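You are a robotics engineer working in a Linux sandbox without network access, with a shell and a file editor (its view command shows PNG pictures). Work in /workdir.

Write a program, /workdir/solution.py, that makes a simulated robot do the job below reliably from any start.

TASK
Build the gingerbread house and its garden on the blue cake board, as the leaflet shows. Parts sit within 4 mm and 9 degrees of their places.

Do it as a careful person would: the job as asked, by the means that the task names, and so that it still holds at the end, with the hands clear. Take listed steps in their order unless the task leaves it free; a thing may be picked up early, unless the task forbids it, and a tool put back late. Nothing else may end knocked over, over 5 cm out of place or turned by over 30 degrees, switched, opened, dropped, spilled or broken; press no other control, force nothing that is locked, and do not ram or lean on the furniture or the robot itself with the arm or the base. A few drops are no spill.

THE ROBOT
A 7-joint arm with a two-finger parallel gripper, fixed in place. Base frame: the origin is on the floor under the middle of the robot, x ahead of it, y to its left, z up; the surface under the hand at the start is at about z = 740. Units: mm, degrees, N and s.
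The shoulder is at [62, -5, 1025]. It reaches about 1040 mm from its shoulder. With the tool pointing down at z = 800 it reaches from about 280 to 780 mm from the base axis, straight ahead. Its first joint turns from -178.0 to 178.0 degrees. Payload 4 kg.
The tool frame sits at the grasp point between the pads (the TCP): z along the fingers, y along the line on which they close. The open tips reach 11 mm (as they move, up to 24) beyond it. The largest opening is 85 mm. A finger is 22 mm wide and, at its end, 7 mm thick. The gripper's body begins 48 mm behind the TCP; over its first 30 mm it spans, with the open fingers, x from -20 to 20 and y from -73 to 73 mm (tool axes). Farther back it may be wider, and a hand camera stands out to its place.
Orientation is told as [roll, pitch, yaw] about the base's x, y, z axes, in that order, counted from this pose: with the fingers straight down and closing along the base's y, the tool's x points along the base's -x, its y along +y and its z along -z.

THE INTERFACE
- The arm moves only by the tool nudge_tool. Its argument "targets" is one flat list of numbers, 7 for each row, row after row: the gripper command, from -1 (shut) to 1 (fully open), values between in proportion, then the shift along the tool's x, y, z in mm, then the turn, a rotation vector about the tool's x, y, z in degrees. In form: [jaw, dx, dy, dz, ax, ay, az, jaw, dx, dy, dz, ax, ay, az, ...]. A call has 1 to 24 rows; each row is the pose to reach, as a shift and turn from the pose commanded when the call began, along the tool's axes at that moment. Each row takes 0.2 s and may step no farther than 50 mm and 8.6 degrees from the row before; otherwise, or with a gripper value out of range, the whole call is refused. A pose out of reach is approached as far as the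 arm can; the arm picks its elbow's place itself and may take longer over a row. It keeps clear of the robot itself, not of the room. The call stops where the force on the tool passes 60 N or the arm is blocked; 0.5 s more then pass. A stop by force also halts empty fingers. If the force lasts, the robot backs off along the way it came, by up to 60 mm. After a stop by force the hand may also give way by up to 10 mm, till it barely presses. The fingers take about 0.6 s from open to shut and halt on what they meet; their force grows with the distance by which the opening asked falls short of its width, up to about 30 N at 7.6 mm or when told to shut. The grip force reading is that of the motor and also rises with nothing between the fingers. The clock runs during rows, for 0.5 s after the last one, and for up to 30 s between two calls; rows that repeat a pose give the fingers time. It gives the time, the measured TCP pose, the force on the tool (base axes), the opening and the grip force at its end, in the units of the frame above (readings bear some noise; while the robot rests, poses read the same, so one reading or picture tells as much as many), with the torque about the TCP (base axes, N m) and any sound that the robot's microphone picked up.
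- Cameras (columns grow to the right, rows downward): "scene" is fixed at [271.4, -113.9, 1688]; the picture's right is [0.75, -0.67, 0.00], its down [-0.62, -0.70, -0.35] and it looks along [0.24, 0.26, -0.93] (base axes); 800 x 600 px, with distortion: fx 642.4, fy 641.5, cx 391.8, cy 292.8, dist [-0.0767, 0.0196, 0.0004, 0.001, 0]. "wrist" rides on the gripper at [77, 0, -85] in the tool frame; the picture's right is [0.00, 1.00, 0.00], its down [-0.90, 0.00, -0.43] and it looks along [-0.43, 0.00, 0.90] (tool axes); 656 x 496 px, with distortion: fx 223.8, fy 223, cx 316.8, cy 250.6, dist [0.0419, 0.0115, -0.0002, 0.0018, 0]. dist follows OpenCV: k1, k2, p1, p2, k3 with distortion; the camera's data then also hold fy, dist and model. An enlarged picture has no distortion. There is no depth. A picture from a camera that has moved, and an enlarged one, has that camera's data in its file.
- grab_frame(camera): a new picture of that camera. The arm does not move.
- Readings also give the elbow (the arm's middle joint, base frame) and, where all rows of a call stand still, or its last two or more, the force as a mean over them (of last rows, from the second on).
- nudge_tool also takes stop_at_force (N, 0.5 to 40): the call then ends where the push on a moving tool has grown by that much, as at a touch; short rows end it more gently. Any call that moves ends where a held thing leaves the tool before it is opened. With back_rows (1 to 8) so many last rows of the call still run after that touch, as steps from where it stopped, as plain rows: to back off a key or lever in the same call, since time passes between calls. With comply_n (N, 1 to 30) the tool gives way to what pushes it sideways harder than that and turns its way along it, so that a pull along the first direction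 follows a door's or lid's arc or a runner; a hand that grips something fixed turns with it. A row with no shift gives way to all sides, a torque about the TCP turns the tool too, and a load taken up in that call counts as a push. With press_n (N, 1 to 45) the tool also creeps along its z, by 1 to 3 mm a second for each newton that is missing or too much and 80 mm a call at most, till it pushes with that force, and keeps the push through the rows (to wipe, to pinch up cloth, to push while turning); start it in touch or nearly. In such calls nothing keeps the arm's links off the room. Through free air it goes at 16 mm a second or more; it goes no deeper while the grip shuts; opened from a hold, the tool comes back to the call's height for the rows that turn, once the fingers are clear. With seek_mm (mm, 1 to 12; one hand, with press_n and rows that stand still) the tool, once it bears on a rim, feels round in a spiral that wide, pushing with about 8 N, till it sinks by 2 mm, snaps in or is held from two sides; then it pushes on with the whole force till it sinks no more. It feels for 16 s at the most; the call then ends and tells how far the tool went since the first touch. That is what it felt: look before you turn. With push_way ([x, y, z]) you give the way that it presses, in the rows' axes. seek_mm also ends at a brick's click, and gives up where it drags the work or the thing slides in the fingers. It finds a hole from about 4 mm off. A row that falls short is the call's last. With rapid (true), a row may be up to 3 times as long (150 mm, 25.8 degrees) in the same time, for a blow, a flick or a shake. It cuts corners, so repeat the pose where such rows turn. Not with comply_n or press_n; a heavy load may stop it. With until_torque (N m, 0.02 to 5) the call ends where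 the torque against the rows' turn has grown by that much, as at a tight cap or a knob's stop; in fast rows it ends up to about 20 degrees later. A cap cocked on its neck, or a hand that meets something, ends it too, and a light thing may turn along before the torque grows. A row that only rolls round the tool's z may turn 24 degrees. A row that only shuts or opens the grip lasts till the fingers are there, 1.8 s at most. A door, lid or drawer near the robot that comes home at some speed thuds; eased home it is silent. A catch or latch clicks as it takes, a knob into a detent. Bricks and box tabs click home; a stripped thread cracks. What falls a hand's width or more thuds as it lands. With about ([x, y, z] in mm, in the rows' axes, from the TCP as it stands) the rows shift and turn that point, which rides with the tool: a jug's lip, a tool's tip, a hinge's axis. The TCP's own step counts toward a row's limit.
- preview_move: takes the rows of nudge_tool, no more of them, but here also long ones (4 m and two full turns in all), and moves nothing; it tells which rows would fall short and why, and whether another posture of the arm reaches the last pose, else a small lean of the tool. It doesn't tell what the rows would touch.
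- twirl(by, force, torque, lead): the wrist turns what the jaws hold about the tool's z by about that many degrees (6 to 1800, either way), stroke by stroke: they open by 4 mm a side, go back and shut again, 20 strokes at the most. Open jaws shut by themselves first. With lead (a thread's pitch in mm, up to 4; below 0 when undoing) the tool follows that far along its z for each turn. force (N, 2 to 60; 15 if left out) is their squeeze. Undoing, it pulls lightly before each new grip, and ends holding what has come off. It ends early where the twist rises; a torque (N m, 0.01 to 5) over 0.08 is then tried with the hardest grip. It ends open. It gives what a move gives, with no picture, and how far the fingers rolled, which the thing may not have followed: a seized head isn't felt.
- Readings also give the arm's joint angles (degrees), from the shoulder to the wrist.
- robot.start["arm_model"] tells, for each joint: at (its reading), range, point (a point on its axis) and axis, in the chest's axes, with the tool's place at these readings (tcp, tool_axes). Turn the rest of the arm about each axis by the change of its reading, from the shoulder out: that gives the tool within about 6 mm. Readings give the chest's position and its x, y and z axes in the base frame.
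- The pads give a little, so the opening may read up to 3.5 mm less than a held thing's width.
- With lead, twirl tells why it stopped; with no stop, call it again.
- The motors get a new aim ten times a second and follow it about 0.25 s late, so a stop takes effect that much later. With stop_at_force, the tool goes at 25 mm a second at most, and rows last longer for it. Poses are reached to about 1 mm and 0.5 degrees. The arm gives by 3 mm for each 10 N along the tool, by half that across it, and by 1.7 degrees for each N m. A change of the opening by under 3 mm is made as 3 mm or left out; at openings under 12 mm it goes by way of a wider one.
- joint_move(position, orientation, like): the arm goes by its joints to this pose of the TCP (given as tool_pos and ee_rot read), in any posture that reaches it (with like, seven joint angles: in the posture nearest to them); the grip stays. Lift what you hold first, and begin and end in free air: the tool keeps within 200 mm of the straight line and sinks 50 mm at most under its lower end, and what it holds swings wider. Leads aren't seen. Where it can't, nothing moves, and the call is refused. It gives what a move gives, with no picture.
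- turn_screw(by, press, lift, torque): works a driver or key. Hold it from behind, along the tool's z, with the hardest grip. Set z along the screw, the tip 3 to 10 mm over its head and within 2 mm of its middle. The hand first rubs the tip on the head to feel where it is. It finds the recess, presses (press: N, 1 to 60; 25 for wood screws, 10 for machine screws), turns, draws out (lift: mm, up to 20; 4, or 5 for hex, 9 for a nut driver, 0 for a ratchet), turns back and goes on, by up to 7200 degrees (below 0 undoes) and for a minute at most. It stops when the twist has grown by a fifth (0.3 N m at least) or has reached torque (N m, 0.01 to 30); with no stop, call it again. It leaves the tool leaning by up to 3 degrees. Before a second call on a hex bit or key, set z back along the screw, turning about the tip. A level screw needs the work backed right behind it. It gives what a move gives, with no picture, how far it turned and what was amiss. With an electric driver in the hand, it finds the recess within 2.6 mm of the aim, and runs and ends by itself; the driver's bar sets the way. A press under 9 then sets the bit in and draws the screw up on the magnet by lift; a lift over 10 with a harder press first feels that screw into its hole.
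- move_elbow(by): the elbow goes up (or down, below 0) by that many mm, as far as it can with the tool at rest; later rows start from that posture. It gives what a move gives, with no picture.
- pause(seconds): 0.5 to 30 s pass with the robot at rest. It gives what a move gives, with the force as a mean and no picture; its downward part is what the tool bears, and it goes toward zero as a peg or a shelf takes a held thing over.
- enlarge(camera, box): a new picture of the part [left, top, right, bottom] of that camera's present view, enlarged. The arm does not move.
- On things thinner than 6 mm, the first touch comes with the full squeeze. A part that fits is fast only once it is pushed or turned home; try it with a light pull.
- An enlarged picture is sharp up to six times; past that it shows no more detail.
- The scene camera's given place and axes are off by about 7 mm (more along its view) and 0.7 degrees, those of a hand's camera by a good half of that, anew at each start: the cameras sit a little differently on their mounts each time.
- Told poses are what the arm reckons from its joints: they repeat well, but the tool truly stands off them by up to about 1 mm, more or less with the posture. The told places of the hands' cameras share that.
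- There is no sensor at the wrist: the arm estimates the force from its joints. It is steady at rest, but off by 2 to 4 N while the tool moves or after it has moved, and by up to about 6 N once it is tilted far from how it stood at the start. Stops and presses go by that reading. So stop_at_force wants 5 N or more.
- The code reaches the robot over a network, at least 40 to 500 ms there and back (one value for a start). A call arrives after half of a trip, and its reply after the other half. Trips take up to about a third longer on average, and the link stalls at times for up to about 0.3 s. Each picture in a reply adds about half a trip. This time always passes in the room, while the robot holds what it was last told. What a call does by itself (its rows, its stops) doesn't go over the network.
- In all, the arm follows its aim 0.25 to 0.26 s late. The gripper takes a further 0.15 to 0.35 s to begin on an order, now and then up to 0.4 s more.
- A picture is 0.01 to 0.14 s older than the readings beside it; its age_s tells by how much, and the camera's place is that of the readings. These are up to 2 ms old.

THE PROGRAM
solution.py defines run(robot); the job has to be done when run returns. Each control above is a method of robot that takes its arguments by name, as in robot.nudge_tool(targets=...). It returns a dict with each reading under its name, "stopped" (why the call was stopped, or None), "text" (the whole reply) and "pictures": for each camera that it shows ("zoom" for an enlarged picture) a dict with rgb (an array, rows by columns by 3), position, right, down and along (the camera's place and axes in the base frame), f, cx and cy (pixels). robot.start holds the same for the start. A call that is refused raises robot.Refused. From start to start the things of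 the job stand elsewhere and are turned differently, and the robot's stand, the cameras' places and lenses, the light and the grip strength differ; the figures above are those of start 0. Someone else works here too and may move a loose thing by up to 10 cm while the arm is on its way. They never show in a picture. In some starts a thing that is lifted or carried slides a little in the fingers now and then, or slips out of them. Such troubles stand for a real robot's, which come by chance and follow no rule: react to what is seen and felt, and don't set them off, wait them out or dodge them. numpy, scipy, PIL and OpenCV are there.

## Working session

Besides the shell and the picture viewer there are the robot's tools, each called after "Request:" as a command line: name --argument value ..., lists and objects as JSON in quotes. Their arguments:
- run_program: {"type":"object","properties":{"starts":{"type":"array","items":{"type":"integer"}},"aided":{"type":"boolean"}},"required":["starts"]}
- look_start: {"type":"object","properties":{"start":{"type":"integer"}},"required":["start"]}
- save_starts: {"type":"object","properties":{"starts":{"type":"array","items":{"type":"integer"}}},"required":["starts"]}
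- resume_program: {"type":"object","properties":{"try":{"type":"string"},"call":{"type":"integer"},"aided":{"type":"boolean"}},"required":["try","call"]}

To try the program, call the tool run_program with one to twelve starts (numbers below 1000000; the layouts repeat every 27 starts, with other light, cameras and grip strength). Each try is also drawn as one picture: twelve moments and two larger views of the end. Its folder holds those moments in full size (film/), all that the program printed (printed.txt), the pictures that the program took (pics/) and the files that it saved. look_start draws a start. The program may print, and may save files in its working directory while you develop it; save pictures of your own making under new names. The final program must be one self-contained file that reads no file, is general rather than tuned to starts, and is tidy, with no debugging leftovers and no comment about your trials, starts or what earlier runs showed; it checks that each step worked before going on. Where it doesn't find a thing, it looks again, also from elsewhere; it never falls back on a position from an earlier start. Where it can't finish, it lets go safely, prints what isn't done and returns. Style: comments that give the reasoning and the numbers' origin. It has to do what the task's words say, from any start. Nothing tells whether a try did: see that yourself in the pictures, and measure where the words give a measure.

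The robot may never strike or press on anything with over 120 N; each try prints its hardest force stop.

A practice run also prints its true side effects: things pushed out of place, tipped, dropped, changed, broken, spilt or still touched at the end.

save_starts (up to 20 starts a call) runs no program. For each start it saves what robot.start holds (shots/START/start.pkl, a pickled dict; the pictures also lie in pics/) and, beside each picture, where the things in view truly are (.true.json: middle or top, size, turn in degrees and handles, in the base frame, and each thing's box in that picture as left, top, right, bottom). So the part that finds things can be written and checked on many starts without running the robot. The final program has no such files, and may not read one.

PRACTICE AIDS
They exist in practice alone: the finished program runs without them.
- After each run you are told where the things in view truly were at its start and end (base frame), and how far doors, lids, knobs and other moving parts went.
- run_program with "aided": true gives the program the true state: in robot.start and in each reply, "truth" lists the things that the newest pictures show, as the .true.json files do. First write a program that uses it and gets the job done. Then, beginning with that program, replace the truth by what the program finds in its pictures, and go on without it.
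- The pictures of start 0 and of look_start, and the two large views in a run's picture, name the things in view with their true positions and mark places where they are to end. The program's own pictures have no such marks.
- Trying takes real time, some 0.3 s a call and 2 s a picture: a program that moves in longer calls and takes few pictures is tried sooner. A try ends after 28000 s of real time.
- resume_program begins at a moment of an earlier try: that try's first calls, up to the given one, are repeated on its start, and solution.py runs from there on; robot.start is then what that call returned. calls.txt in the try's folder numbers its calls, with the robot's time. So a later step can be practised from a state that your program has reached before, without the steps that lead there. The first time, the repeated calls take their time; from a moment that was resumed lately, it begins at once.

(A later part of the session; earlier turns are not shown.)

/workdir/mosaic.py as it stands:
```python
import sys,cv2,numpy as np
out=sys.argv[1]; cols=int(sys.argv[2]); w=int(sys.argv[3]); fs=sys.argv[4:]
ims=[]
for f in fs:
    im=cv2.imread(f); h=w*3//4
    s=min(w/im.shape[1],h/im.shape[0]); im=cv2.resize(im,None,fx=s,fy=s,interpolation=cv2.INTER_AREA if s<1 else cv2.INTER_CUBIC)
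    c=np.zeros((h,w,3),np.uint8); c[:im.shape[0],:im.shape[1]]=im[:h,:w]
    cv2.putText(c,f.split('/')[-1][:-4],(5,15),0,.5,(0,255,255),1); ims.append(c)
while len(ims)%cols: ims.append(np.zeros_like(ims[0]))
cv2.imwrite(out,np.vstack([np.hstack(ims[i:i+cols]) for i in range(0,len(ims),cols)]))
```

View /workdir/runs/099_start2025/film.png

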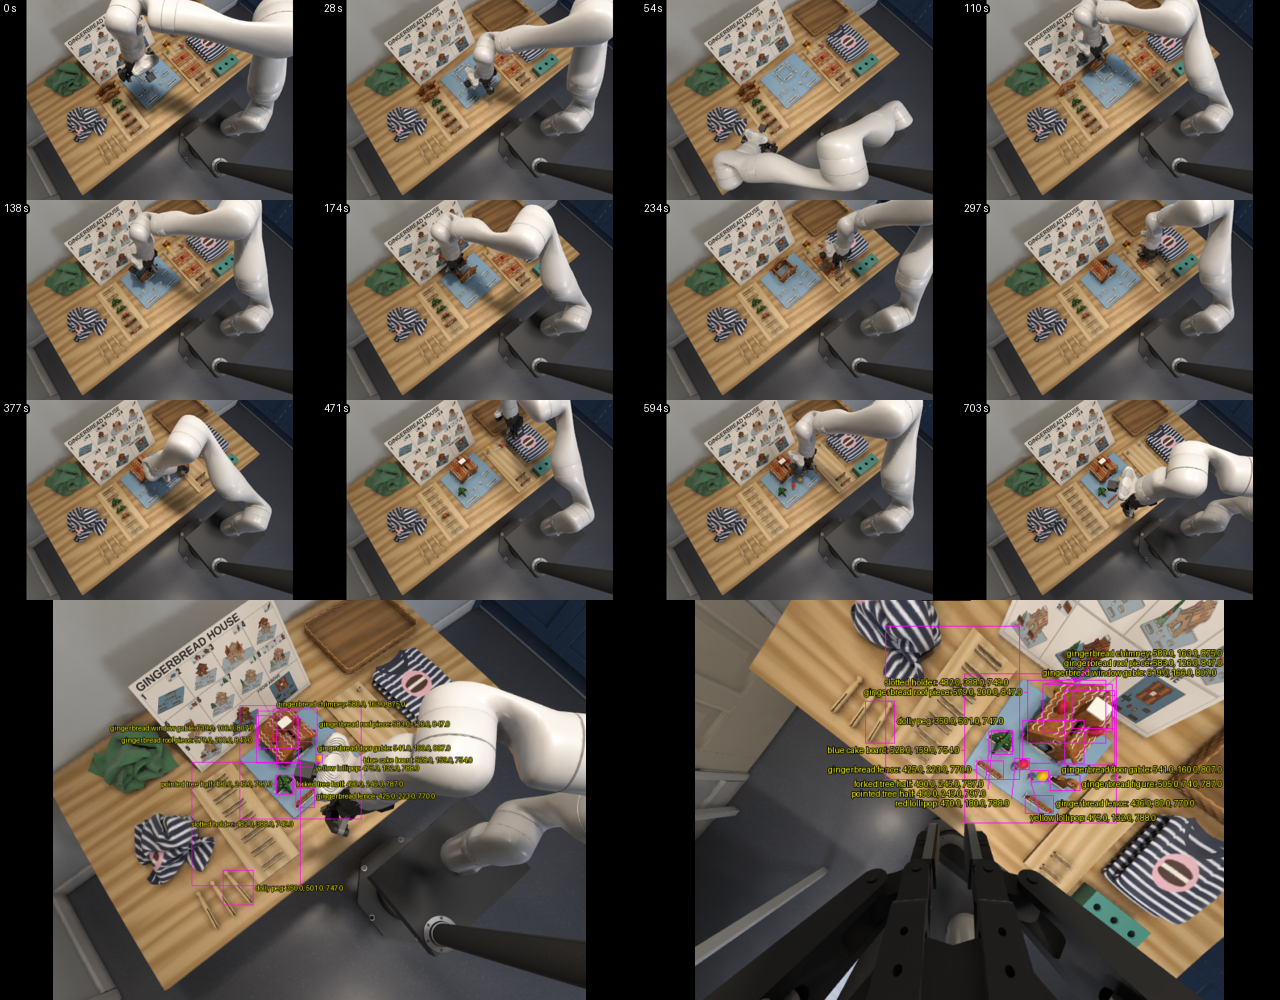

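```bash
cd /workdir; grep -n -i "stop" runs/099_start2025/calls.txt | grep -v "stop_at_force" | cut -c1-200 | head; head -c 600 runs/099_start2025/calls.txt; echo; grep -c . runs/099_start2025/calls.txt; cat dev/picmap.py; cat runs/099_start2025/printed.txt
```

```text
1 1.5 s nudge_tool
2 2.9 s nudge_tool
3 6.3 s nudge_tool
4 9.5 s nudge_tool
5 9.6 s enlarge
6 11.8 s nudge_tool
7 11.9 s enlarge
8 14.2 s nudge_tool
9 14.3 s enlarge
10 22.9 s nudge_tool
11 23.0 s enlarge
12 28.4 s nudge_tool
13 28.5 s enlarge
14 32.9 s nudge_tool
15 35.0 s move_elbow
16 35.1 s enlarge
17 40.0 s nudge_tool
18 44.6 s nudge_tool
19 47.0 s move_elbow
20 47.0 s enlarge
21 54.5 s nudge_tool
22 54.6 s enlarge
23 57.7 s nudge_tool
24 57.8 s enlarge
25 66.2 s nudge_tool
26 67.3 s move_elbow
27 67.4 s enlarge
28 70.4 s nudge_tool
29 70.5 s enlarge
30 96.7 s nudge_tool
31 100.3 s nudge_
338
"""picmap.py run first last: the pictures taken between these calls"""
import sys,glob,os
d=sys.argv[1]; calls=[l.split() for l in open(d+'/calls.txt')]
pics=sorted(glob.glob(d+'/pics/*_zoom.png'),key=lambda p:int(os.path.basename(p).split('_')[0]))
en=[int(c[0]) for c in calls if c[3]=='enlarge']
print(' '.join(p for n,p in zip(en,pics) if int(sys.argv[2])<=n<=int(sys.argv[3])))
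right roof: it isn't where it was
yellow lollipop: the arm was stopped: stopped in row 6: the force on the tool changed by as much as was asked; the commanded pose now lies on the row's line, as far along as the tool got
All parts are in their places.
```

```bash
cd /workdir; awk '{printf "%s:%s:%s  ", $1,$2,substr($4,1,3)} NR%12==0{print ""}' runs/099_start2025/calls.txt | sed -n 8,26p; echo; python dev/picmap.py runs/099_start2025 120 140; python dev/picmap.py runs/099_start2025 245 275
```

```text
85:199.6:nud  86:201.0:nud  87:202.2:nud  88:203.2:nud  89:206.6:nud  90:210.0:nud  91:210.1:enl  92:212.5:nud  93:212.6:enl  94:216.6:nud  95:220.2:nud  96:221.3:nud  
97:223.1:nud  98:223.2:enl  99:227.1:nud  100:227.2:enl  101:233.8:nud  102:233.9:enl  103:236.8:nud  104:238.1:nud  105:241.5:nud  106:244.7:nud  107:244.8:enl  108:247.4:nud  
109:247.5:enl  110:250.0:nud  111:251.2:nud  112:253.2:nud  113:253.3:enl  114:257.2:nud  115:257.3:enl  116:263.0:nud  117:263.1:enl  118:267.4:nud  119:267.5:enl  120:269.8:nud  
121:269.9:enl  122:272.2:nud  123:272.2:enl  124:282.2:nud  125:285.2:nud  126:285.3:enl  127:287.8:nud  128:287.9:enl  129:292.9:nud  130:293.0:enl  131:296.0:nud  132:297.2:nud  
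133:298.4:nud  134:299.6:nud  135:300.8:nud  136:302.0:nud  137:303.3:nud  138:304.3:nud  139:309.6:nud  140:309.6:enl  141:312.2:nud  142:312.4:enl  143:314.9:nud  144:316.2:nud  
145:318.2:nud  146:318.2:enl  147:322.1:nud  148:322.2:enl  149:326.7:nud  150:326.8:enl  151:329.3:nud  152:329.4:enl  153:337.6:nud  154:340.6:nud  155:340.7:enl  156:343.6:nud  
157:344.8:nud  158:346.0:nud  159:347.2:nud  160:351.9:nud  161:352.0:enl  162:354.1:nud  163:354.2:enl  164:356.5:nud  165:357.7:nud  166:359.7:nud  167:359.8:enl  168:364.5:nud  
169:364.5:enl  170:366.9:nud  171:366.9:enl  172:369.3:nud  173:369.4:enl  174:374.2:nud  175:374.3:enl  176:377.2:nud  177:378.4:nud  178:379.6:nud  179:380.8:nud  180:384.3:nud  
181:387.7:nud  182:390.7:mov  183:390.8:enl  184:393.1:nud  185:393.2:enl  186:395.7:nud  187:396.9:nud  188:398.7:nud  189:398.8:enl  190:402.5:nud  191:402.6:enl  192:407.3:nud  
193:407.4:enl  194:410.3:nud  195:411.5:nud  196:414.8:nud  197:414.8:enl  198:417.0:nud  199:417.1:enl  200:421.2:nud  201:422.4:nud  202:424.4:nud  203:424.4:enl  204:428.2:nud  
205:431.4:nud  206:431.5:enl  207:438.5:nud  208:438.6:enl  209:441.5:nud  210:442.7:nud  211:446.4:nud  212:449.8:nud  213:450.0:enl  214:453.2:nud  215:453.2:enl  216:456.6:nud  
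217:457.8:nud  218:459.8:nud  219:459.8:enl  220:463.8:nud  221:463.9:enl  222:468.9:nud  223:469.0:enl  224:471.1:nud  225:471.2:enl  226:482.6:nud  227:486.4:nud  228:486.4:enl  
229:489.3:nud  230:490.6:nud  231:495.8:nud  232:500.8:nud  233:500.9:enl  234:503.4:nud  235:503.5:enl  236:505.8:nud  237:505.9:enl  238:507.7:nud  239:509.5:nud  240:509.7:enl  
241:511.7:nud  242:512.9:nud  243:514.9:nud  244:515.0:enl  245:519.8:nud  246:520.1:enl  247:527.3:nud  248:527.4:enl  249:530.4:nud  250:531.5:nud  251:535.0:nud  252:535.0:enl  
253:537.9:nud  254:538.0:enl  255:540.4:nud  256:540.5:enl  257:542.4:nud  258:544.2:nud  259:544.3:enl  260:545.7:nud  261:548.9:nud  262:549.1:enl  263:551.4:nud  264:551.4:enl  
265:554.3:nud  266:554.4:enl  267:561.4:nud  268:561.5:enl  269:565.0:nud  270:565.1:enl  271:567.5:nud  272:567.6:enl  273:569.6:nud  274:571.4:nud  275:571.5:enl  276:573.5:nud  
277:574.7:nud  278:576.7:nud  279:576.8:enl  280:579.1:nud  281:579.2:enl  282:585.9:nud  283:586.0:enl  284:589.0:nud  285:590.1:nud  286:594.4:nud  287:594.5:enl  288:596.6:nud  
289:596.7:enl  290:601.1:nud  291:602.1:nud  292:604.1:nud  293:604.2:enl  294:607.8:nud  295:607.9:enl  296:613.7:nud  297:617.5:nud  298:621.3:nud  299:622.5:mov  300:622.6:enl  
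301:625.5:nud  302:626.7:nud  303:631.2:nud  304:635.6:nud  305:635.7:enl  306:637.9:nud  307:638.0:enl  308:641.8:nud  309:643.2:nud  310:645.2:nud  311:645.3:enl  312:647.6:nud  

runs/099_start2025/pics/148_zoom.png runs/099_start2025/pics/150_zoom.png runs/099_start2025/pics/154_zoom.png runs/099_start2025/pics/156_zoom.png runs/099_start2025/pics/158_zoom.png runs/099_start2025/pics/169_zoom.png
runs/099_start2025/pics/284_zoom.png runs/099_start2025/pics/287_zoom.png runs/099_start2025/pics/291_zoom.png runs/099_start2025/pics/293_zoom.png runs/099_start2025/pics/295_zoom.png runs/099_start2025/pics/298_zoom.png runs/099_start2025/pics/301_zoom.png runs/099_start2025/pics/303_zoom.png runs/099_start2025/pics/305_zoom.png runs/099_start2025/pics/308_zoom.png runs/099_start2025/pics/310_zoom.png runs/099_start2025/pics/312_zoom.png runs/099_start2025/pics/315_zoom.png
```

```bash
cd /workdir; python mosaic.py /tmp/m1.jpg 5 320 $(python dev/picmap.py runs/099_start2025 98 131) ; python mosaic.py /tmp/m2.jpg 5 320 $(python dev/picmap.py runs/099_start2025 247 279)
```

```text
(no output)
```

View /tmp/m1.jpg

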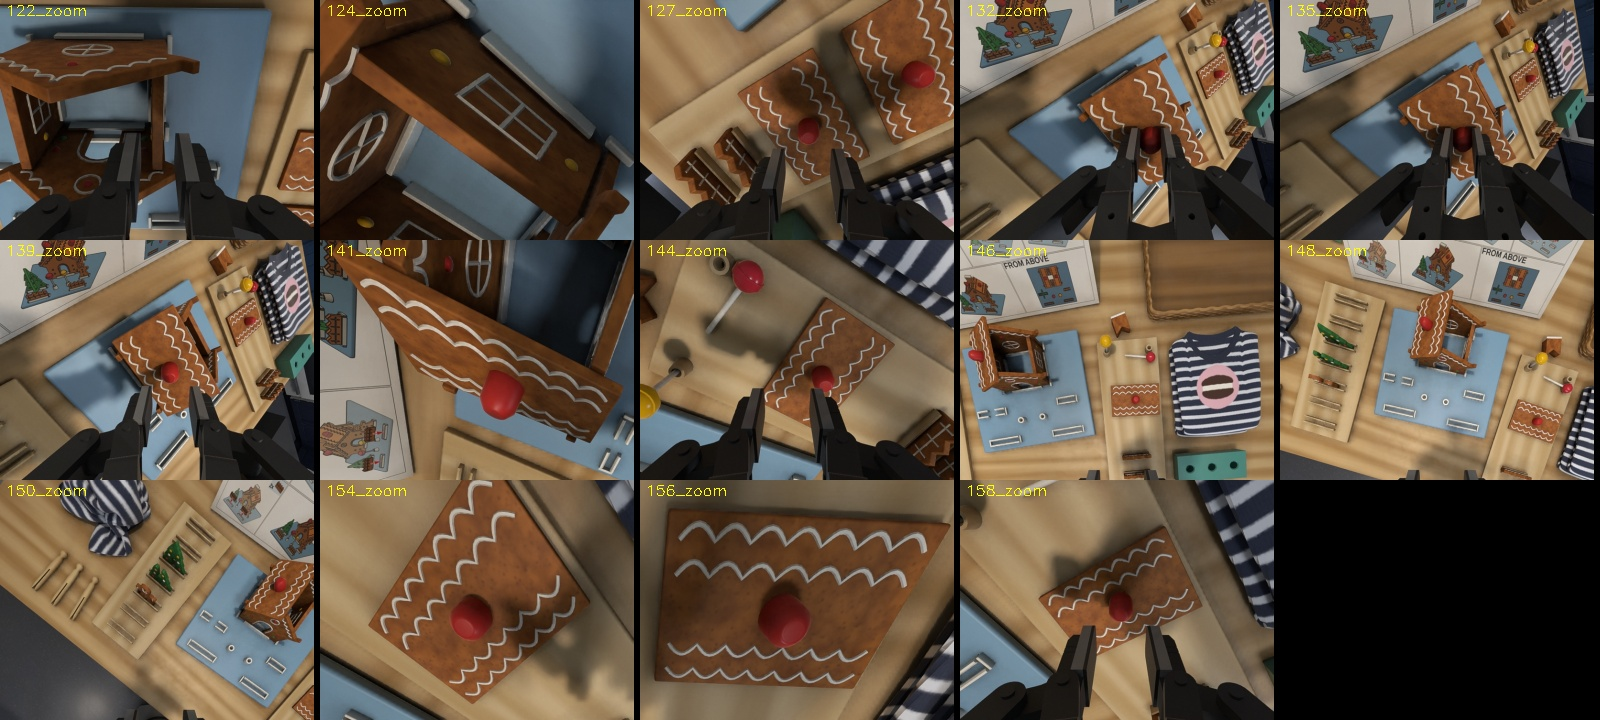

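View /tmp/m2.jpg

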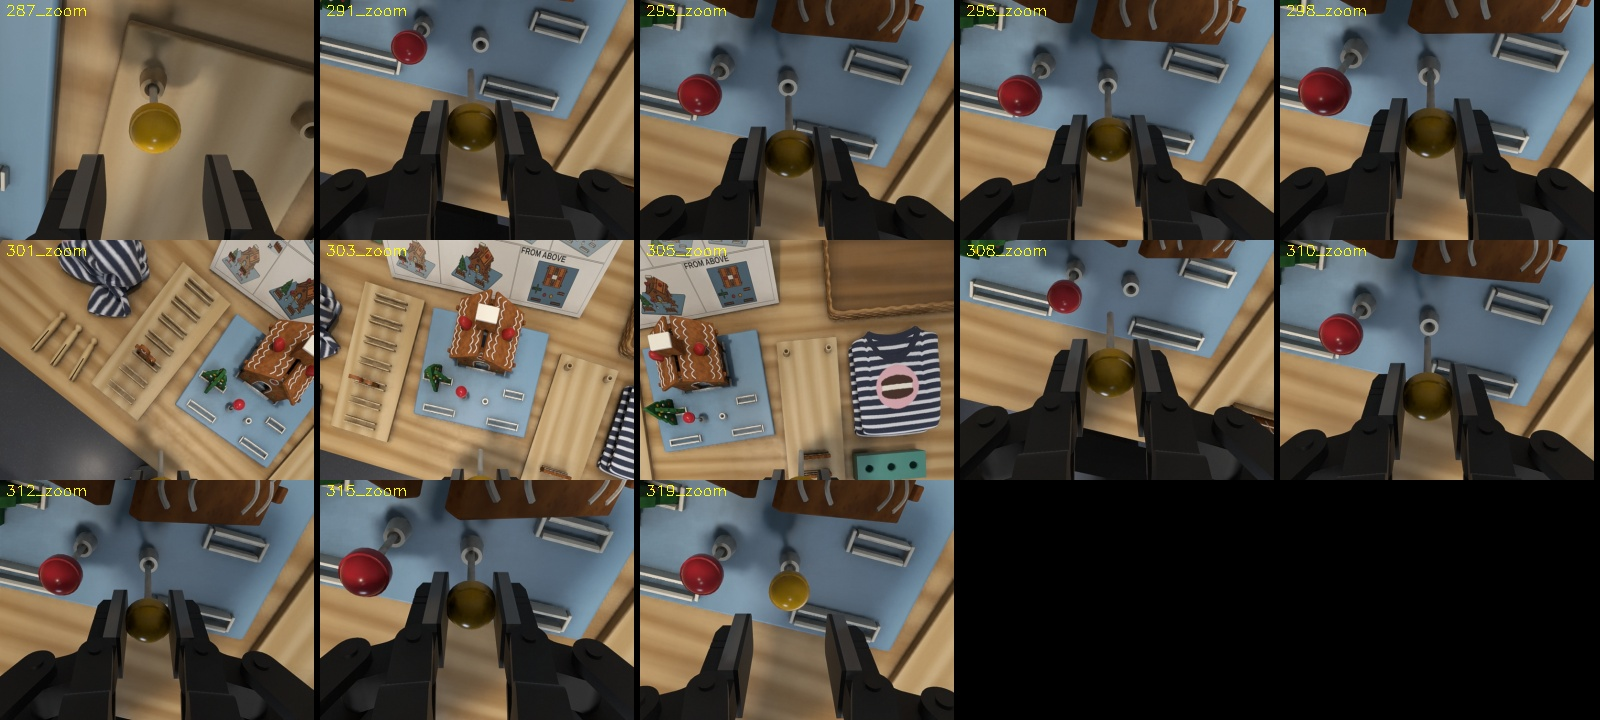

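Request:
run_program --starts '[2026,2027,2028,2029,2030,2031]'

```text
start 2026: the program ran to its end; ended at 641 s after 276 calls; force stops 0; side effects: none; picture: runs/100_start2026/film.png
truly, at the start (base frame, mm): blue cake board middle [206.0, 498.0, 754.0], turned 50.0 degrees; gingerbread window gable middle [150.0, 746.0, 803.0], turned -46.0 degrees; gingerbread door gable middle [182.0, 777.0, 803.0], turned -46.0 degrees; gingerbread side piece middle [-13.0, 590.0, 781.0], turned -46.0 degrees; gingerbread side piece middle [19.0, 621.0, 781.0], turned -46.0 degrees; gingerbread roof piece middle [351.0, 325.0, 762.0], turned 45.0 degrees; gingerbread roof piece middle [416.0, 390.0, 762.0], turned 45.0 degrees; gingerbread chimney middle [471.0, 445.0, 768.0], turned -45.0 degrees; forked tree half middle [84.0, 683.0, 783.0], turned -46.0 degrees; pointed tree half middle [117.0, 714.0, 793.0], turned -46.0 degrees; gingerbread figure middle [52.0, 652.0, 783.0], turned -46.0 degrees; red lollipop middle [504.0, 411.0, 784.0], turned -45.0 degrees; yellow lollipop middle [443.0, 514.0, 753.0], turned 25.0 degrees; gingerbread fence middle [276.0, 251.0, 766.0], turned -45.0 degrees; gingerbread fence middle [306.0, 281.0, 766.0], turned -45.0 degrees; flat holder middle [375.0, 350.0, 752.0], turned -45.0 degrees
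truly, at the end (base frame, mm): blue cake board middle [206.0, 498.0, 754.0], turned 50.0 degrees; gingerbread window gable middle [136.0, 557.0, 807.0], turned -130.0 degrees; gingerbread door gable middle [196.0, 506.0, 807.0], turned -130.0 degrees; gingerbread roof piece middle [142.0, 503.0, 847.0], turned 49.0 degrees; gingerbread roof piece middle [190.0, 560.0, 847.0], turned 49.0 degrees; gingerbread chimney middle [166.0, 531.0, 875.0], turned -131.0 degrees; forked tree half middle [174.0, 409.0, 787.0], turned -130.0 degrees; pointed tree half middle [174.0, 409.0, 797.0], turned -40.0 degrees; gingerbread figure middle [282.0, 540.0, 787.0], turned -130.0 degrees; red lollipop middle [237.0, 443.0, 788.0], turned -25.0 degrees; yellow lollipop middle [266.0, 479.0, 788.0], turned -41.0 degrees; gingerbread fence middle [234.0, 379.0, 770.0], turned -130.0 degrees; gingerbread fence middle [328.0, 489.0, 770.0], turned -131.0 degrees; flat holder middle [375.0, 350.0, 752.0], turned -45.0 degrees; peg block middle [396.0, 141.0, 760.0], turned -45.0 degrees; folded t-shirt middle [542.0, 254.0, 771.0], turned -44.0 degrees
All parts are in their places.

start 2027: the program ran to its end; ended at 641 s after 275 calls; force stops 0; side effects: none; picture: runs/100_start2027/film.png
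truly, at the start (base frame, mm): blue cake board middle [508.0, 214.0, 754.0], turned 10.0 degrees; gingerbread window gable middle [603.0, 438.0, 803.0], turned -90.0 degrees; gingerbread door gable middle [648.0, 438.0, 803.0], turned -90.0 degrees; gingerbread side piece middle [378.0, 438.0, 781.0], turned -90.0 degrees; gingerbread side piece middle [423.0, 438.0, 781.0], turned -90.0 degrees; gingerbread roof piece middle [478.0, -18.0, 762.0], turned 0.0 degrees; gingerbread roof piece middle [570.0, -18.0, 762.0], turned 0.0 degrees; gingerbread chimney middle [648.0, -18.0, 768.0], turned -90.0 degrees; forked tree half middle [513.0, 438.0, 783.0], turned -90.0 degrees; pointed tree half middle [558.0, 438.0, 793.0], turned -90.0 degrees; gingerbread figure middle [468.0, 438.0, 783.0], turned -90.0 degrees; red lollipop middle [647.0, -66.0, 784.0], turned -90.0 degrees; yellow lollipop middle [650.0, 27.0, 784.0], turned -90.0 degrees; gingerbread fence middle [373.0, -18.0, 766.0], turned -90.0 degrees; gingerbread fence middle [415.0, -18.0, 766.0], turned -90.0 degrees; flat holder middle [513.0, -18.0, 752.0], turned -90.0 degrees
truly, at the end (base frame, mm): blue cake board middle [508.0, 214.0, 754.0], turned 10.0 degrees; gingerbread window gable middle [491.0, 304.0, 807.0], turned -170.0 degrees; gingerbread door gable middle [505.0, 227.0, 807.0], turned -170.0 degrees; gingerbread side piece middle [455.0, 259.0, 785.0], turned -80.0 degrees; gingerbread side piece middle [541.0, 274.0, 785.0], turned -80.0 degrees; gingerbread roof piece middle [461.0, 259.0, 847.0], turned 10.0 degrees; gingerbread roof piece middle [535.0, 272.0, 847.0], turned 10.0 degrees; gingerbread chimney middle [498.0, 266.0, 875.0], turned 10.0 degrees; forked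 tree half middle [426.0, 167.0, 787.0], turned -170.0 degrees; pointed tree half middle [426.0, 168.0, 797.0], turned -80.0 degrees; gingerbread figure middle [593.0, 199.0, 787.0], turned -170.0 degrees; red lollipop middle [496.0, 153.0, 788.0], turned -50.0 degrees; yellow lollipop middle [544.0, 160.0, 788.0], turned -65.0 degrees; gingerbread fence middle [454.0, 105.0, 770.0], turned 10.0 degrees; gingerbread fence middle [595.0, 130.0, 770.0], turned 10.0 degrees
All parts are in their places.

start 2028: the program ran to its end; ended at 549 s after 277 calls; force stops 0; side effects: none; picture: runs/100_start2028/film.png
truly, at the start (base frame, mm): blue cake board middle [293.0, 503.0, 754.0], turned -46.0 degrees; gingerbread window gable middle [161.0, 723.0, 803.0], turned -44.0 degrees; gingerbread door gable middle [192.0, 755.0, 803.0], turned -44.0 degrees; gingerbread side piece middle [3.0, 562.0, 781.0], turned -44.0 degrees; gingerbread side piece middle [35.0, 594.0, 781.0], turned -44.0 degrees; gingerbread roof piece middle [421.0, 325.0, 762.0], turned 45.0 degrees; gingerbread roof piece middle [486.0, 390.0, 762.0], turned 45.0 degrees; gingerbread chimney middle [542.0, 445.0, 768.0], turned -45.0 degrees; forked tree half middle [98.0, 659.0, 783.0], turned -44.0 degrees; pointed tree half middle [129.0, 691.0, 793.0], turned -44.0 degrees; gingerbread figure middle [66.0, 626.0, 783.0], turned -44.0 degrees; red lollipop middle [574.0, 411.0, 784.0], turned -45.0 degrees; yellow lollipop middle [511.0, 478.0, 784.0], turned -45.0 degrees; gingerbread fence middle [347.0, 251.0, 766.0], turned -45.0 degrees; gingerbread fence middle [377.0, 281.0, 766.0], turned -45.0 degrees; flat holder middle [446.0, 350.0, 752.0], turned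 -45.0 degrees
truly, at the end (base frame, mm): blue cake board middle [293.0, 503.0, 754.0], turned -46.0 degrees; gingerbread window gable middle [359.0, 566.0, 807.0], turned -45.0 degrees; gingerbread door gable middle [302.0, 512.0, 807.0], turned -46.0 degrees; gingerbread roof piece middle [305.0, 567.0, 847.0], turned 134.0 degrees; gingerbread roof piece middle [357.0, 513.0, 847.0], turned 134.0 degrees; gingerbread chimney middle [331.0, 539.0, 875.0], turned 134.0 degrees; forked tree half middle [209.0, 544.0, 787.0], turned -46.0 degrees; pointed tree half middle [209.0, 544.0, 797.0], turned -136.0 degrees; gingerbread figure middle [329.0, 423.0, 787.0], turned -46.0 degrees; red lollipop middle [235.0, 481.0, 788.0], turned -1.0 degrees; yellow lollipop middle [270.0, 448.0, 788.0], turned -31.0 degrees; gingerbread fence middle [173.0, 486.0, 770.0], turned 134.0 degrees; gingerbread fence middle [273.0, 383.0, 770.0], turned 135.0 degrees; slotted holder middle [98.0, 659.0, 749.0], turned -44.0 degrees
All parts are in their places.

start 2029: the program ran to its end; ended at 712 s after 321 calls; force stops 0; side effects: none; picture: runs/100_start2029/film.png
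truly, at the start (base frame, mm): blue cake board middle [587.0, 319.0, 754.0], turned -90.0 degrees; gingerbread window gable middle [611.0, 548.0, 803.0], turned -87.0 degrees; gingerbread door gable middle [656.0, 550.0, 803.0], turned -87.0 degrees; gingerbread side piece middle [386.0, 538.0, 781.0], turned -87.0 degrees; gingerbread side piece middle [431.0, 540.0, 781.0], turned -87.0 degrees; gingerbread roof piece middle [478.0, 96.0, 762.0], turned -2.0 degrees; gingerbread roof piece middle [570.0, 92.0, 762.0], turned -2.0 degrees; gingerbread chimney middle [647.0, 89.0, 768.0], turned -92.0 degrees; forked tree half middle [521.0, 544.0, 783.0], turned -87.0 degrees; pointed tree half middle [566.0, 546.0, 793.0], turned -87.0 degrees; gingerbread figure middle [476.0, 542.0, 783.0], turned -87.0 degrees; red lollipop middle [627.0, 49.0, 757.0], turned 9.0 degrees; yellow lollipop middle [665.0, 153.0, 753.0], turned 72.0 degrees; gingerbread fence middle [373.0, 100.0, 766.0], turned -92.0 degrees; gingerbread fence middle [415.0, 98.0, 766.0], turned -92.0 degrees; flat holder middle [513.0, 95.0, 752.0], turned -92.0 degrees
truly, at the end (base frame, mm): blue cake board middle [587.0, 319.0, 754.0], turned -90.0 degrees; gingerbread window gable middle [679.0, 318.0, 807.0], turned -91.0 degrees; gingerbread door gable middle [600.0, 319.0, 807.0], turned -90.0 degrees; gingerbread side piece middle [640.0, 363.0, 785.0], turned 180.0 degrees; gingerbread side piece middle [640.0, 275.0, 785.0], turned 180.0 degrees; gingerbread roof piece middle [640.0, 356.0, 847.0], turned 90.0 degrees; gingerbread roof piece middle [640.0, 281.0, 847.0], turned 90.0 degrees; gingerbread chimney middle [639.0, 319.0, 876.0], turned -90.0 degrees; forked tree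 half middle [556.0, 408.0, 787.0], turned -90.0 degrees; pointed tree half middle [556.0, 407.0, 797.0], turned 180.0 degrees; gingerbread figure middle [557.0, 237.0, 787.0], turned -90.0 degrees; red lollipop middle [528.0, 347.0, 788.0], turned 158.0 degrees; yellow lollipop middle [528.0, 296.0, 788.0], turned 139.0 degrees; gingerbread fence middle [489.0, 391.0, 770.0], turned -90.0 degrees; gingerbread fence middle [488.0, 247.0, 770.0], turned -90.0 degrees; flat holder middle [512.0, 95.0, 752.0], turned -92.0 degrees
figure: the fingers didn't close on it
All parts are in their places.

start 2030: the program ran to its end; ended at 1649 s after 631 calls; force stops 0; side effects: none; picture: runs/100_start2030/film.png
truly, at the start (base frame, mm): blue cake board middle [399.0, 557.0, 754.0], turned 129.0 degrees; gingerbread window gable middle [251.0, 737.0, 803.0], turned -46.0 degrees; gingerbread door gable middle [284.0, 768.0, 803.0], turned -46.0 degrees; gingerbread side piece middle [89.0, 581.0, 781.0], turned -46.0 degrees; gingerbread side piece middle [122.0, 612.0, 781.0], turned -46.0 degrees; gingerbread roof piece middle [492.0, 325.0, 762.0], turned 45.0 degrees; gingerbread roof piece middle [557.0, 390.0, 762.0], turned 45.0 degrees; gingerbread chimney middle [628.0, 489.0, 758.0], turned -51.0 degrees; forked tree half middle [186.0, 674.0, 783.0], turned -46.0 degrees; pointed tree half middle [219.0, 705.0, 793.0], turned -46.0 degrees; gingerbread figure middle [154.0, 643.0, 783.0], turned -46.0 degrees; red lollipop middle [645.0, 411.0, 784.0], turned -45.0 degrees; yellow lollipop middle [600.0, 452.0, 757.0], turned -53.0 degrees; gingerbread fence middle [418.0, 251.0, 766.0], turned -45.0 degrees; gingerbread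 fence middle [448.0, 281.0, 766.0], turned -45.0 degrees; slotted holder middle [186.0, 674.0, 749.0], turned -46.0 degrees
truly, at the end (base frame, mm): blue cake board middle [399.0, 557.0, 754.0], turned 129.0 degrees; gingerbread window gable middle [329.0, 499.0, 807.0], turned -51.0 degrees; gingerbread door gable middle [390.0, 549.0, 807.0], turned -51.0 degrees; gingerbread roof piece middle [383.0, 495.0, 847.0], turned 129.0 degrees; gingerbread roof piece middle [336.0, 553.0, 847.0], turned 129.0 degrees; gingerbread chimney middle [359.0, 524.0, 875.0], turned -51.0 degrees; forked tree half middle [480.0, 509.0, 787.0], turned -51.0 degrees; pointed tree half middle [481.0, 508.0, 797.0], turned -141.0 degrees; gingerbread figure middle [372.0, 639.0, 787.0], turned -51.0 degrees; red lollipop middle [458.0, 573.0, 788.0], turned -35.0 degrees; yellow lollipop middle [430.0, 614.0, 788.0], turned 123.0 degrees; gingerbread fence middle [521.0, 563.0, 770.0], turned 129.0 degrees; gingerbread fence middle [89.0, 581.0, 766.0], turned -46.0 degrees; dolly peg middle [35.0, 672.0, 747.0], turned -40.0 degrees; slotted holder middle [186.0, 674.0, 749.0], turned -46.0 degrees; dolly peg middle [1.0, 706.0, 747.0], turned -45.0 degrees
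Stopped: too many setbacks. Not in place: right fence.

start 2031: the program ran to its end; ended at 595 s after 297 calls; force stops 0; side effects: none; picture: runs/100_start2031/film.png
truly, at the start (base frame, mm): blue cake board middle [578.0, 207.0, 754.0], turned -88.0 degrees; gingerbread window gable middle [578.0, 429.0, 803.0], turned -92.0 degrees; gingerbread door gable middle [623.0, 427.0, 803.0], turned -92.0 degrees; gingerbread side piece middle [353.0, 436.0, 781.0], turned -92.0 degrees; gingerbread side piece middle [398.0, 435.0, 781.0], turned -92.0 degrees; gingerbread roof piece middle [478.0, -18.0, 762.0], turned 0.0 degrees; gingerbread roof piece middle [570.0, -18.0, 762.0], turned 0.0 degrees; gingerbread chimney middle [648.0, -18.0, 768.0], turned -90.0 degrees; forked tree half middle [488.0, 432.0, 783.0], turned -92.0 degrees; pointed tree half middle [533.0, 430.0, 793.0], turned -92.0 degrees; gingerbread figure middle [443.0, 433.0, 783.0], turned -92.0 degrees; red lollipop middle [647.0, -66.0, 784.0], turned -90.0 degrees; yellow lollipop middle [650.0, 27.0, 784.0], turned -90.0 degrees; gingerbread fence middle [373.0, -18.0, 766.0], turned -90.0 degrees; gingerbread fence middle [415.0, -18.0, 766.0], turned -90.0 degrees; folded t-shirt middle [563.0, -203.0, 771.0], turned -89.0 degrees
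truly, at the end (base frame, mm): blue cake board middle [578.0, 207.0, 754.0], turned -88.0 degrees; gingerbread window gable middle [669.0, 211.0, 807.0], turned -88.0 degrees; gingerbread door gable middle [590.0, 207.0, 807.0], turned -88.0 degrees; gingerbread roof piece middle [628.0, 246.0, 847.0], turned 93.0 degrees; gingerbread roof piece middle [631.0, 171.0, 847.0], turned 93.0 degrees; gingerbread chimney middle [629.0, 209.0, 875.0], turned 93.0 degrees; forked tree half middle [542.0, 293.0, 787.0], turned -88.0 degrees; pointed tree half middle [542.0, 292.0, 797.0], turned -178.0 degrees; gingerbread figure middle [551.0, 123.0, 787.0], turned -88.0 degrees; red lollipop middle [519.0, 228.0, 788.0], turned -43.0 degrees; yellow lollipop middle [521.0, 181.0, 788.0], turned -87.0 degrees; gingerbread fence middle [477.0, 274.0, 770.0], turned 92.0 degrees; gingerbread fence middle [483.0, 131.0, 770.0], turned 92.0 degrees; slotted holder middle [488.0, 432.0, 749.0], turned -92.0 degrees
All parts are in their places.
```

```bash
cd /workdir; ls dev; ls -d runs/*_start2003 runs/*_start5 runs/*_start32 runs/*_start1004 runs/*_start1031 2>/dev/null; sed -n '/def resume_state/,/^def /p' src/z_dev.py; awk '{printf "%s:%s:%s  ", $1,$2,substr($4,1,3)} NR%12==0{print ""}' runs/100_start2030/calls.txt | sed -n 24,36p; grep -n "fence" src/e_parts.py
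```

```text
aim.py
at.sh
bias.py
boardfit.py
boardfit2.py
boardfit3.py
boardopt.py
boardz.py
cal.pkl
cal2.pkl
cmp.py
colours.py
data.py
dbg1.py
dbg2.py
dbg3.py
dbg4.py
dbg5.py
dbg6.py
dbg7.py
ds.py
dumpholds.py
dumpstate.py
dumpviews.py
ed.py
endcheck.py
entries.py
findb.py
first.py
first2.py
hold.py
holdtest.py
hov.py
inspect_solution.py
kin.py
landings.py
lolli.py
lolli2.py
mem.py
mkresume.py
partfit.py
partopt.py
picmap.py
pinch_probe.py
pinches.py
plantest.py
pmodels.py
poses16.pkl
probe_solution.py
pw.py
r1018.json
r1025.json
rect.py
roofnormal.py
rooftest.py
scenecal16.pkl
setstate.sh
shapes.py
state0.pkl
state1.pkl
state10.pkl
state1018u.pkl
state12.pkl
state13.pkl
state14.pkl
state15.pkl
state17.pkl
state17b.pkl
state18.pkl
state2.pkl
state20.pkl
state20b.pkl
state22.pkl
state24.pkl
state3.pkl
state4.pkl
state5.pkl
state7.pkl
state8.pkl
state9.pkl
stud.py
stud2.py
sum.py
tools.py
unused.py
why.py
why2.py
xbase.py
xtra.py
runs/022_start5
runs/025_start32
runs/038_start5
runs/047_start1004
runs/070_start1031
runs/088_start2003
def resume_state(B):
    st=json.loads(STATE); b=B.bench; by={t.name:t for t in b.things}
    for t in b.things: t.T,t.base=None if st[t.name][0] is None else np.array(st[t.name][0]),by.get(st[t.name][1])
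    for p in b.parts: p.last=p.holder.T@p.rest
    b.arm.mount,b.arm.cast=np.array(st['mount']),np.array(st['cast'])
    b.arm.jaw(60); B.finder.take_stock()
    undone=B.undone; B.undone=lambda:[p for p in undone() if p in b.parts[:UPTO]]
UPTO=6
STATE=''
def flip_test(B):
277:610.1:enl  278:612.0:nud  279:612.1:enl  280:614.2:nud  281:615.3:nud  282:617.3:nud  283:617.4:enl  284:621.7:nud  285:621.8:enl  286:624.7:nud  287:624.8:enl  288:628.3:nud  
289:631.5:nud  290:631.6:enl  291:666.2:nud  292:670.7:nud  293:675.1:nud  294:675.2:enl  295:678.0:nud  296:679.2:nud  297:683.3:nud  298:687.3:nud  299:691.3:nud  300:691.3:enl  
301:693.2:nud  302:693.3:enl  303:695.4:nud  304:696.5:nud  305:698.5:nud  306:698.5:enl  307:702.0:nud  308:702.0:enl  309:704.6:nud  310:704.7:enl  311:708.8:nud  312:708.9:enl  
313:741.3:nud  314:741.3:enl  315:744.2:nud  316:745.2:nud  317:746.2:nud  318:747.3:nud  319:748.5:nud  320:749.7:nud  321:752.7:nud  322:752.7:enl  323:754.6:nud  324:754.7:enl  
325:756.7:nud  326:757.9:nud  327:759.9:nud  328:760.0:enl  329:763.0:nud  330:763.1:enl  331:765.6:nud  332:765.7:enl  333:769.8:nud  334:769.9:enl  335:803.1:nud  336:803.2:enl  
337:806.0:nud  338:807.2:nud  339:810.4:nud  340:810.5:enl  341:812.4:nud  342:812.4:enl  343:814.5:nud  344:815.7:nud  345:817.6:nud  346:817.7:enl  347:821.2:nud  348:824.2:nud  
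349:824.2:enl  350:826.6:nud  351:826.7:enl  352:830.8:nud  353:834.6:nud  354:834.6:enl  355:867.4:nud  356:867.5:enl  357:870.4:nud  358:871.6:nud  359:872.7:nud  360:873.9:nud  
361:874.9:nud  362:876.0:nud  363:879.1:nud  364:879.2:enl  365:881.1:nud  366:881.1:enl  367:883.2:nud  368:884.2:nud  369:886.1:nud  370:886.3:enl  371:890.0:nud  372:893.1:nud  
373:893.2:enl  374:895.6:nud  375:895.7:enl  376:899.8:nud  377:903.6:nud  378:903.7:enl  379:938.2:nud  380:942.5:nud  381:946.9:nud  382:947.0:enl  383:949.9:nud  384:950.9:nud  
385:952.0:nud  386:953.1:nud  387:954.6:nud  388:955.8:nud  389:957.0:nud  390:958.4:nud  391:962.4:nud  392:966.2:nud  393:966.3:enl  394:968.2:nud  395:968.2:enl  396:970.3:nud  
397:971.5:nud  398:973.2:nud  399:973.3:enl  400:976.4:nud  401:976.4:enl  402:979.1:nud  403:979.1:enl  404:983.2:nud  405:983.3:enl  406:1016.5:nud  407:1016.6:enl  408:1019.4:nud  
409:1020.6:nud  410:1021.8:nud  411:1023.0:nud  412:1024.1:nud  413:1025.3:nud  414:1028.5:nud  415:1028.5:enl  416:1030.4:nud  417:1030.5:enl  418:1032.6:nud  419:1033.7:nud  420:1035.7:nud  
421:1035.8:enl  422:1039.7:nud  423:1043.2:nud  424:1043.3:enl  425:1045.7:nud  426:1045.7:enl  427:1050.1:nud  428:1054.1:nud  429:1054.1:enl  430:1086.9:nud  431:1087.0:enl  432:1089.9:nud  
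244:    figure, fence = plate_kind(FIGURE, 54, [11, 8], (40.7, 50)), plate_kind(FENCE, 22, [8, 6], (19, 64))
263:        Part("left fence", fence, FENCE_SLOTS[0], flat, FENCE_RESTS[0], corner_first(32)),
264:        Part("right fence", fence, FENCE_SLOTS[1], flat, FENCE_RESTS[1], corner_first(32)),
```

View /workdir/runs/100_start2030/film.png

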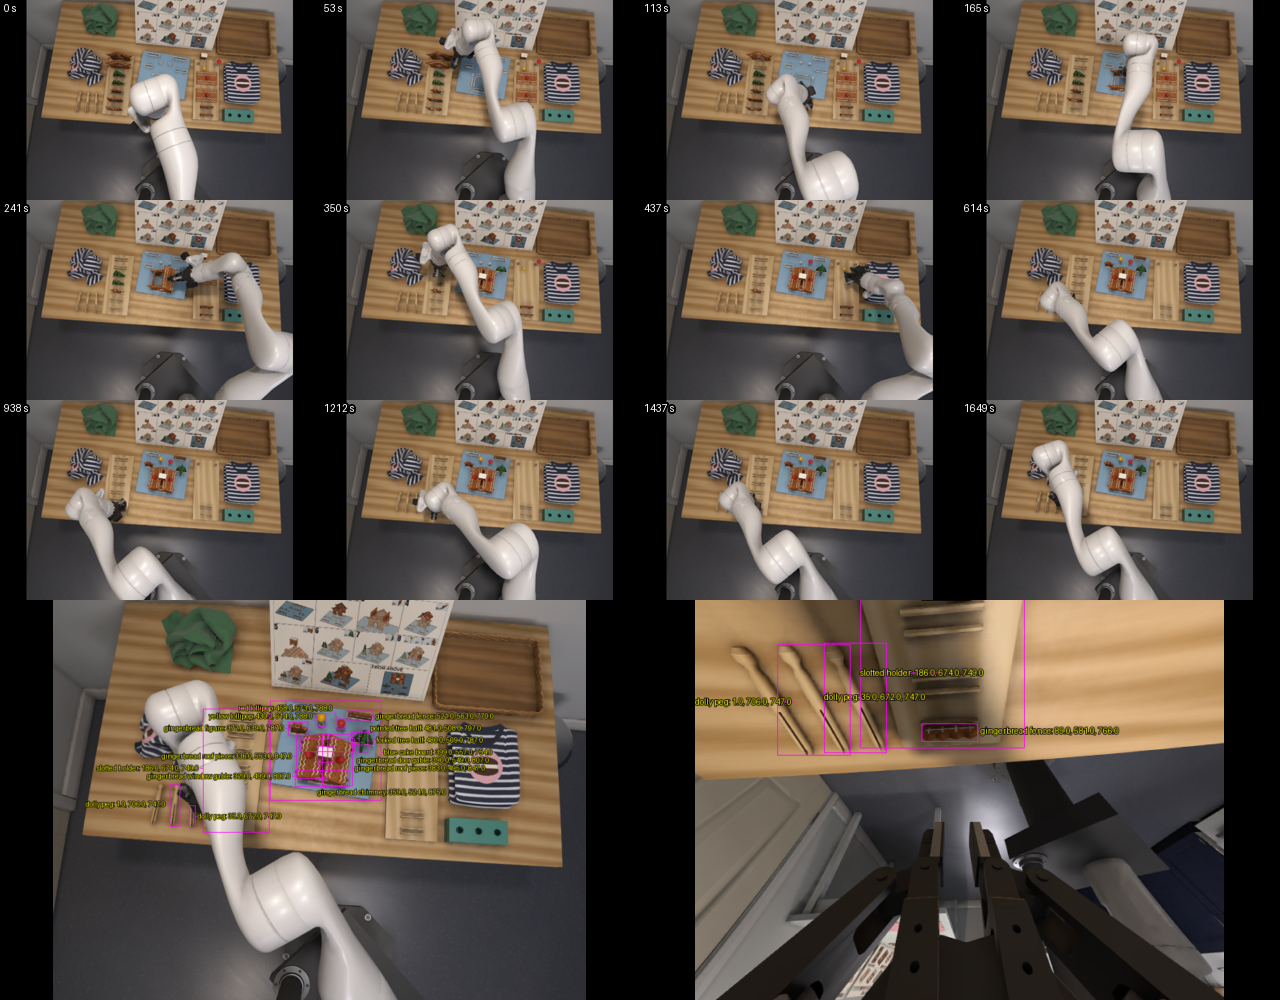

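```bash
cd /workdir; cat dev/why2.py; echo ----; cat dev/plantest.py; echo ----; cat dev/dumpstate.py; grep -E "calibrated|leaflet|plan .*fence|plan figure|plan yellow" runs/038_start5/log.txt | cut -c1-150; sed -n '/def find_leaflet/,/def find_holder/p' src/g_finder.py; grep -n -i "leaflet" src/b_models.py src/f_bench.py
```

```text
import sys; sys.path.insert(0,'/workdir/dev')
from plantest import *
np.set_printoptions(suppress=True,precision=1,linewidth=200)
def why(n,name):
    B=setup(n); b=B.bench; P=B.planner; ch=B.arm.chain
    for p in b.parts:
        if p.name==name: break
        p.T,p.base=b.board.T@p.goal,b.board
    print(n,name,'in flat',m.apply(m.inv(b.flat.T),p.T[:3,3]),'in board',m.apply(m.inv(b.board.T),p.T[:3,3]),'tilt',m.angle(p.T[:3,2],m.Z))
    G=p.kind.grips; e=P.effort(p.T@np.array([g.T for g in G]),30); rows=[]
    for i in np.flatnonzero(np.isfinite(e)):
        g=G[i]; t=p.T@g.T; h=m.apply(t,m.hand_points(g.wide))
        gaps={x.name:x.solid.distance(m.apply(m.inv(x.T),h),5).min() for x in b.things if x.T is not None}; gaps['table']=h[:,2].min()-740
        k=min(gaps,key=gaps.get); rows.append((-gaps[k],k,e[i],m.angle(g.T[:3,2],-m.Z),m.angle(t[:3,2],-m.Z),P.crowding(p,p.T,g)))
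    print(len(G),len(rows))
    for r in sorted(rows)[:8]: print('gap %.1f %s effort %.1f lean %.0f tilt %.0f cr %.1f'%(-r[0],*r[1:]))
    print(len(P.stopovers(p)),'stopovers')
why(int(sys.argv[1]),sys.argv[2])
----
import sys,time,re; sys.path.insert(0,'/workdir')
from replay import *
m=load(); m._state['dir']='/tmp'
class Fake:
    Refused=Exception
    def __init__(s,n): s.start=pickle.load(open(f'/workdir/shots/{n}/start.pkl','rb'))
def load_state(name):
    B=m.Builder(Fake(int(re.match(r'\d+',name)[0]))); b=B.bench
    st=pickle.load(open(f'/workdir/dev/state{name}.pkl','rb')); by={t.name:t for t in b.things}
    for t in b.things: t.T,t.base=st[t.name][0],by.get(st[t.name][1])
    return B,by
def test(n):
    B,by=load_state(n); b=B.bench; P=B.planner; out=[]; t0=time.time()
    for p in b.parts:
        s=''
        for k in range(4):
            if p.T is None: s+='LOST'; break
            if b.in_place(p): break
            if p.base is p.holder and p.kind.flat: s='.'; break
            mv=P.plan(p); c=mv.cost; o=P.hindrance(p,c)
            if o:
                mv=P.aside(o); o.T=mv.base.T@mv.place; s+='(%s%.0f)'%(o.name[:3],mv.cost); continue
            if not mv: s+='FAIL'; break
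            s+='%.0f'%c+('s' if mv.grip.width==4 else '')+('' if mv.base is b.board else '>')
            p.T=mv.base.T@mv.place
        out.append(s); p.T,p.base=b.board.T@p.goal,b.board
    print('%3s'%n,' '.join('%3s'%o for o in out),' %.0fs'%(time.time()-t0),flush=True)
if __name__=='__main__':
    for n in sys.argv[1:]: test(n)
----
"""dumpstate.py run name: replay a try till the planner first fails; keep the bench's state"""
import sys; sys.path.insert(0,'/workdir')
from replay import *
m=load(); d,name=sys.argv[1:3]
orig=m.Planner.plan
def plan(s,part):
    try: return orig(s,part)
    except m.Setback:
        pickle.dump({t.name:(t.T,t.base and t.base.name) for t in s.bench.things},open(f'/workdir/dev/state{name}.pkl','wb')); raise End('dumped '+part.name)
m.Planner.plan=plan
replay(d,True,m=m)
[41/9] calibrated q0.97/0.91 s0.92 n1395 at [400.7 556.7 754. ] ypr [128.9  -0.    0. ] [ 0.81 -0.59 -0.06 -0.42 -0.05  0.02]
[41/9] calibrated q0.97/0.91 s0.92 n1392 at [400.7 556.7 754. ] ypr [128.9  -0.    0. ] [ 0.01 -0.04 -0.01 -0.01 -0.    0.  ]
[41/10] calibrated q0.92/0.88 s0.68 n11993 at [400.5 556.6 753.9] ypr [128.9  -0.   -0. ] [ 0.04  0.18 -0.77 -0.02 -0.04 -0.04]
[41/11] calibrated q0.92/0.88 s0.68 n11987 at [400.5 556.6 753.9] ypr [128.9  -0.   -0. ] [ 0. -0. -0. -0. -0. -0.]
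    def find_leaflet(self, views):
        """It stands behind the board and faces the robot."""
        centre, clues = self.bench.board.T[:3, 3], Clues(views)
        poses = spun(0 * Z, grid(centre, 380, 12, [TABLE_TOP]), 6)
        back = poses[:, :3, 1]
        poses = poses[(angle(back, poses[:, :3, 3] - centre) < 30) & (angle(back, centre * [1, 1, 0]) < 60)]
        self.bench.leaflet.T = clues.hunt(LEAFLET_FOOT, poses, (8, 8, 0, 0, 0, 3), keep=1, count=240)[0]

    def find_holder(self, holder, views):
src/b_models.py:120:# The room that the leaflet takes up: an A3 card that leans back by 27 degrees on its stand.
src/b_models.py:122:LEAFLET = Solid([Shape([(-3, 0), (195, 0), (140, 272), (130, 272)], 218, None, pose(z=90))])
src/f_bench.py:52:        self.board, self.leaflet = Thing("board", BOARD), Thing("leaflet", LEAFLET)
src/f_bench.py:56:        self.things = [*self.slabs, self.leaflet, *self.parts]
```

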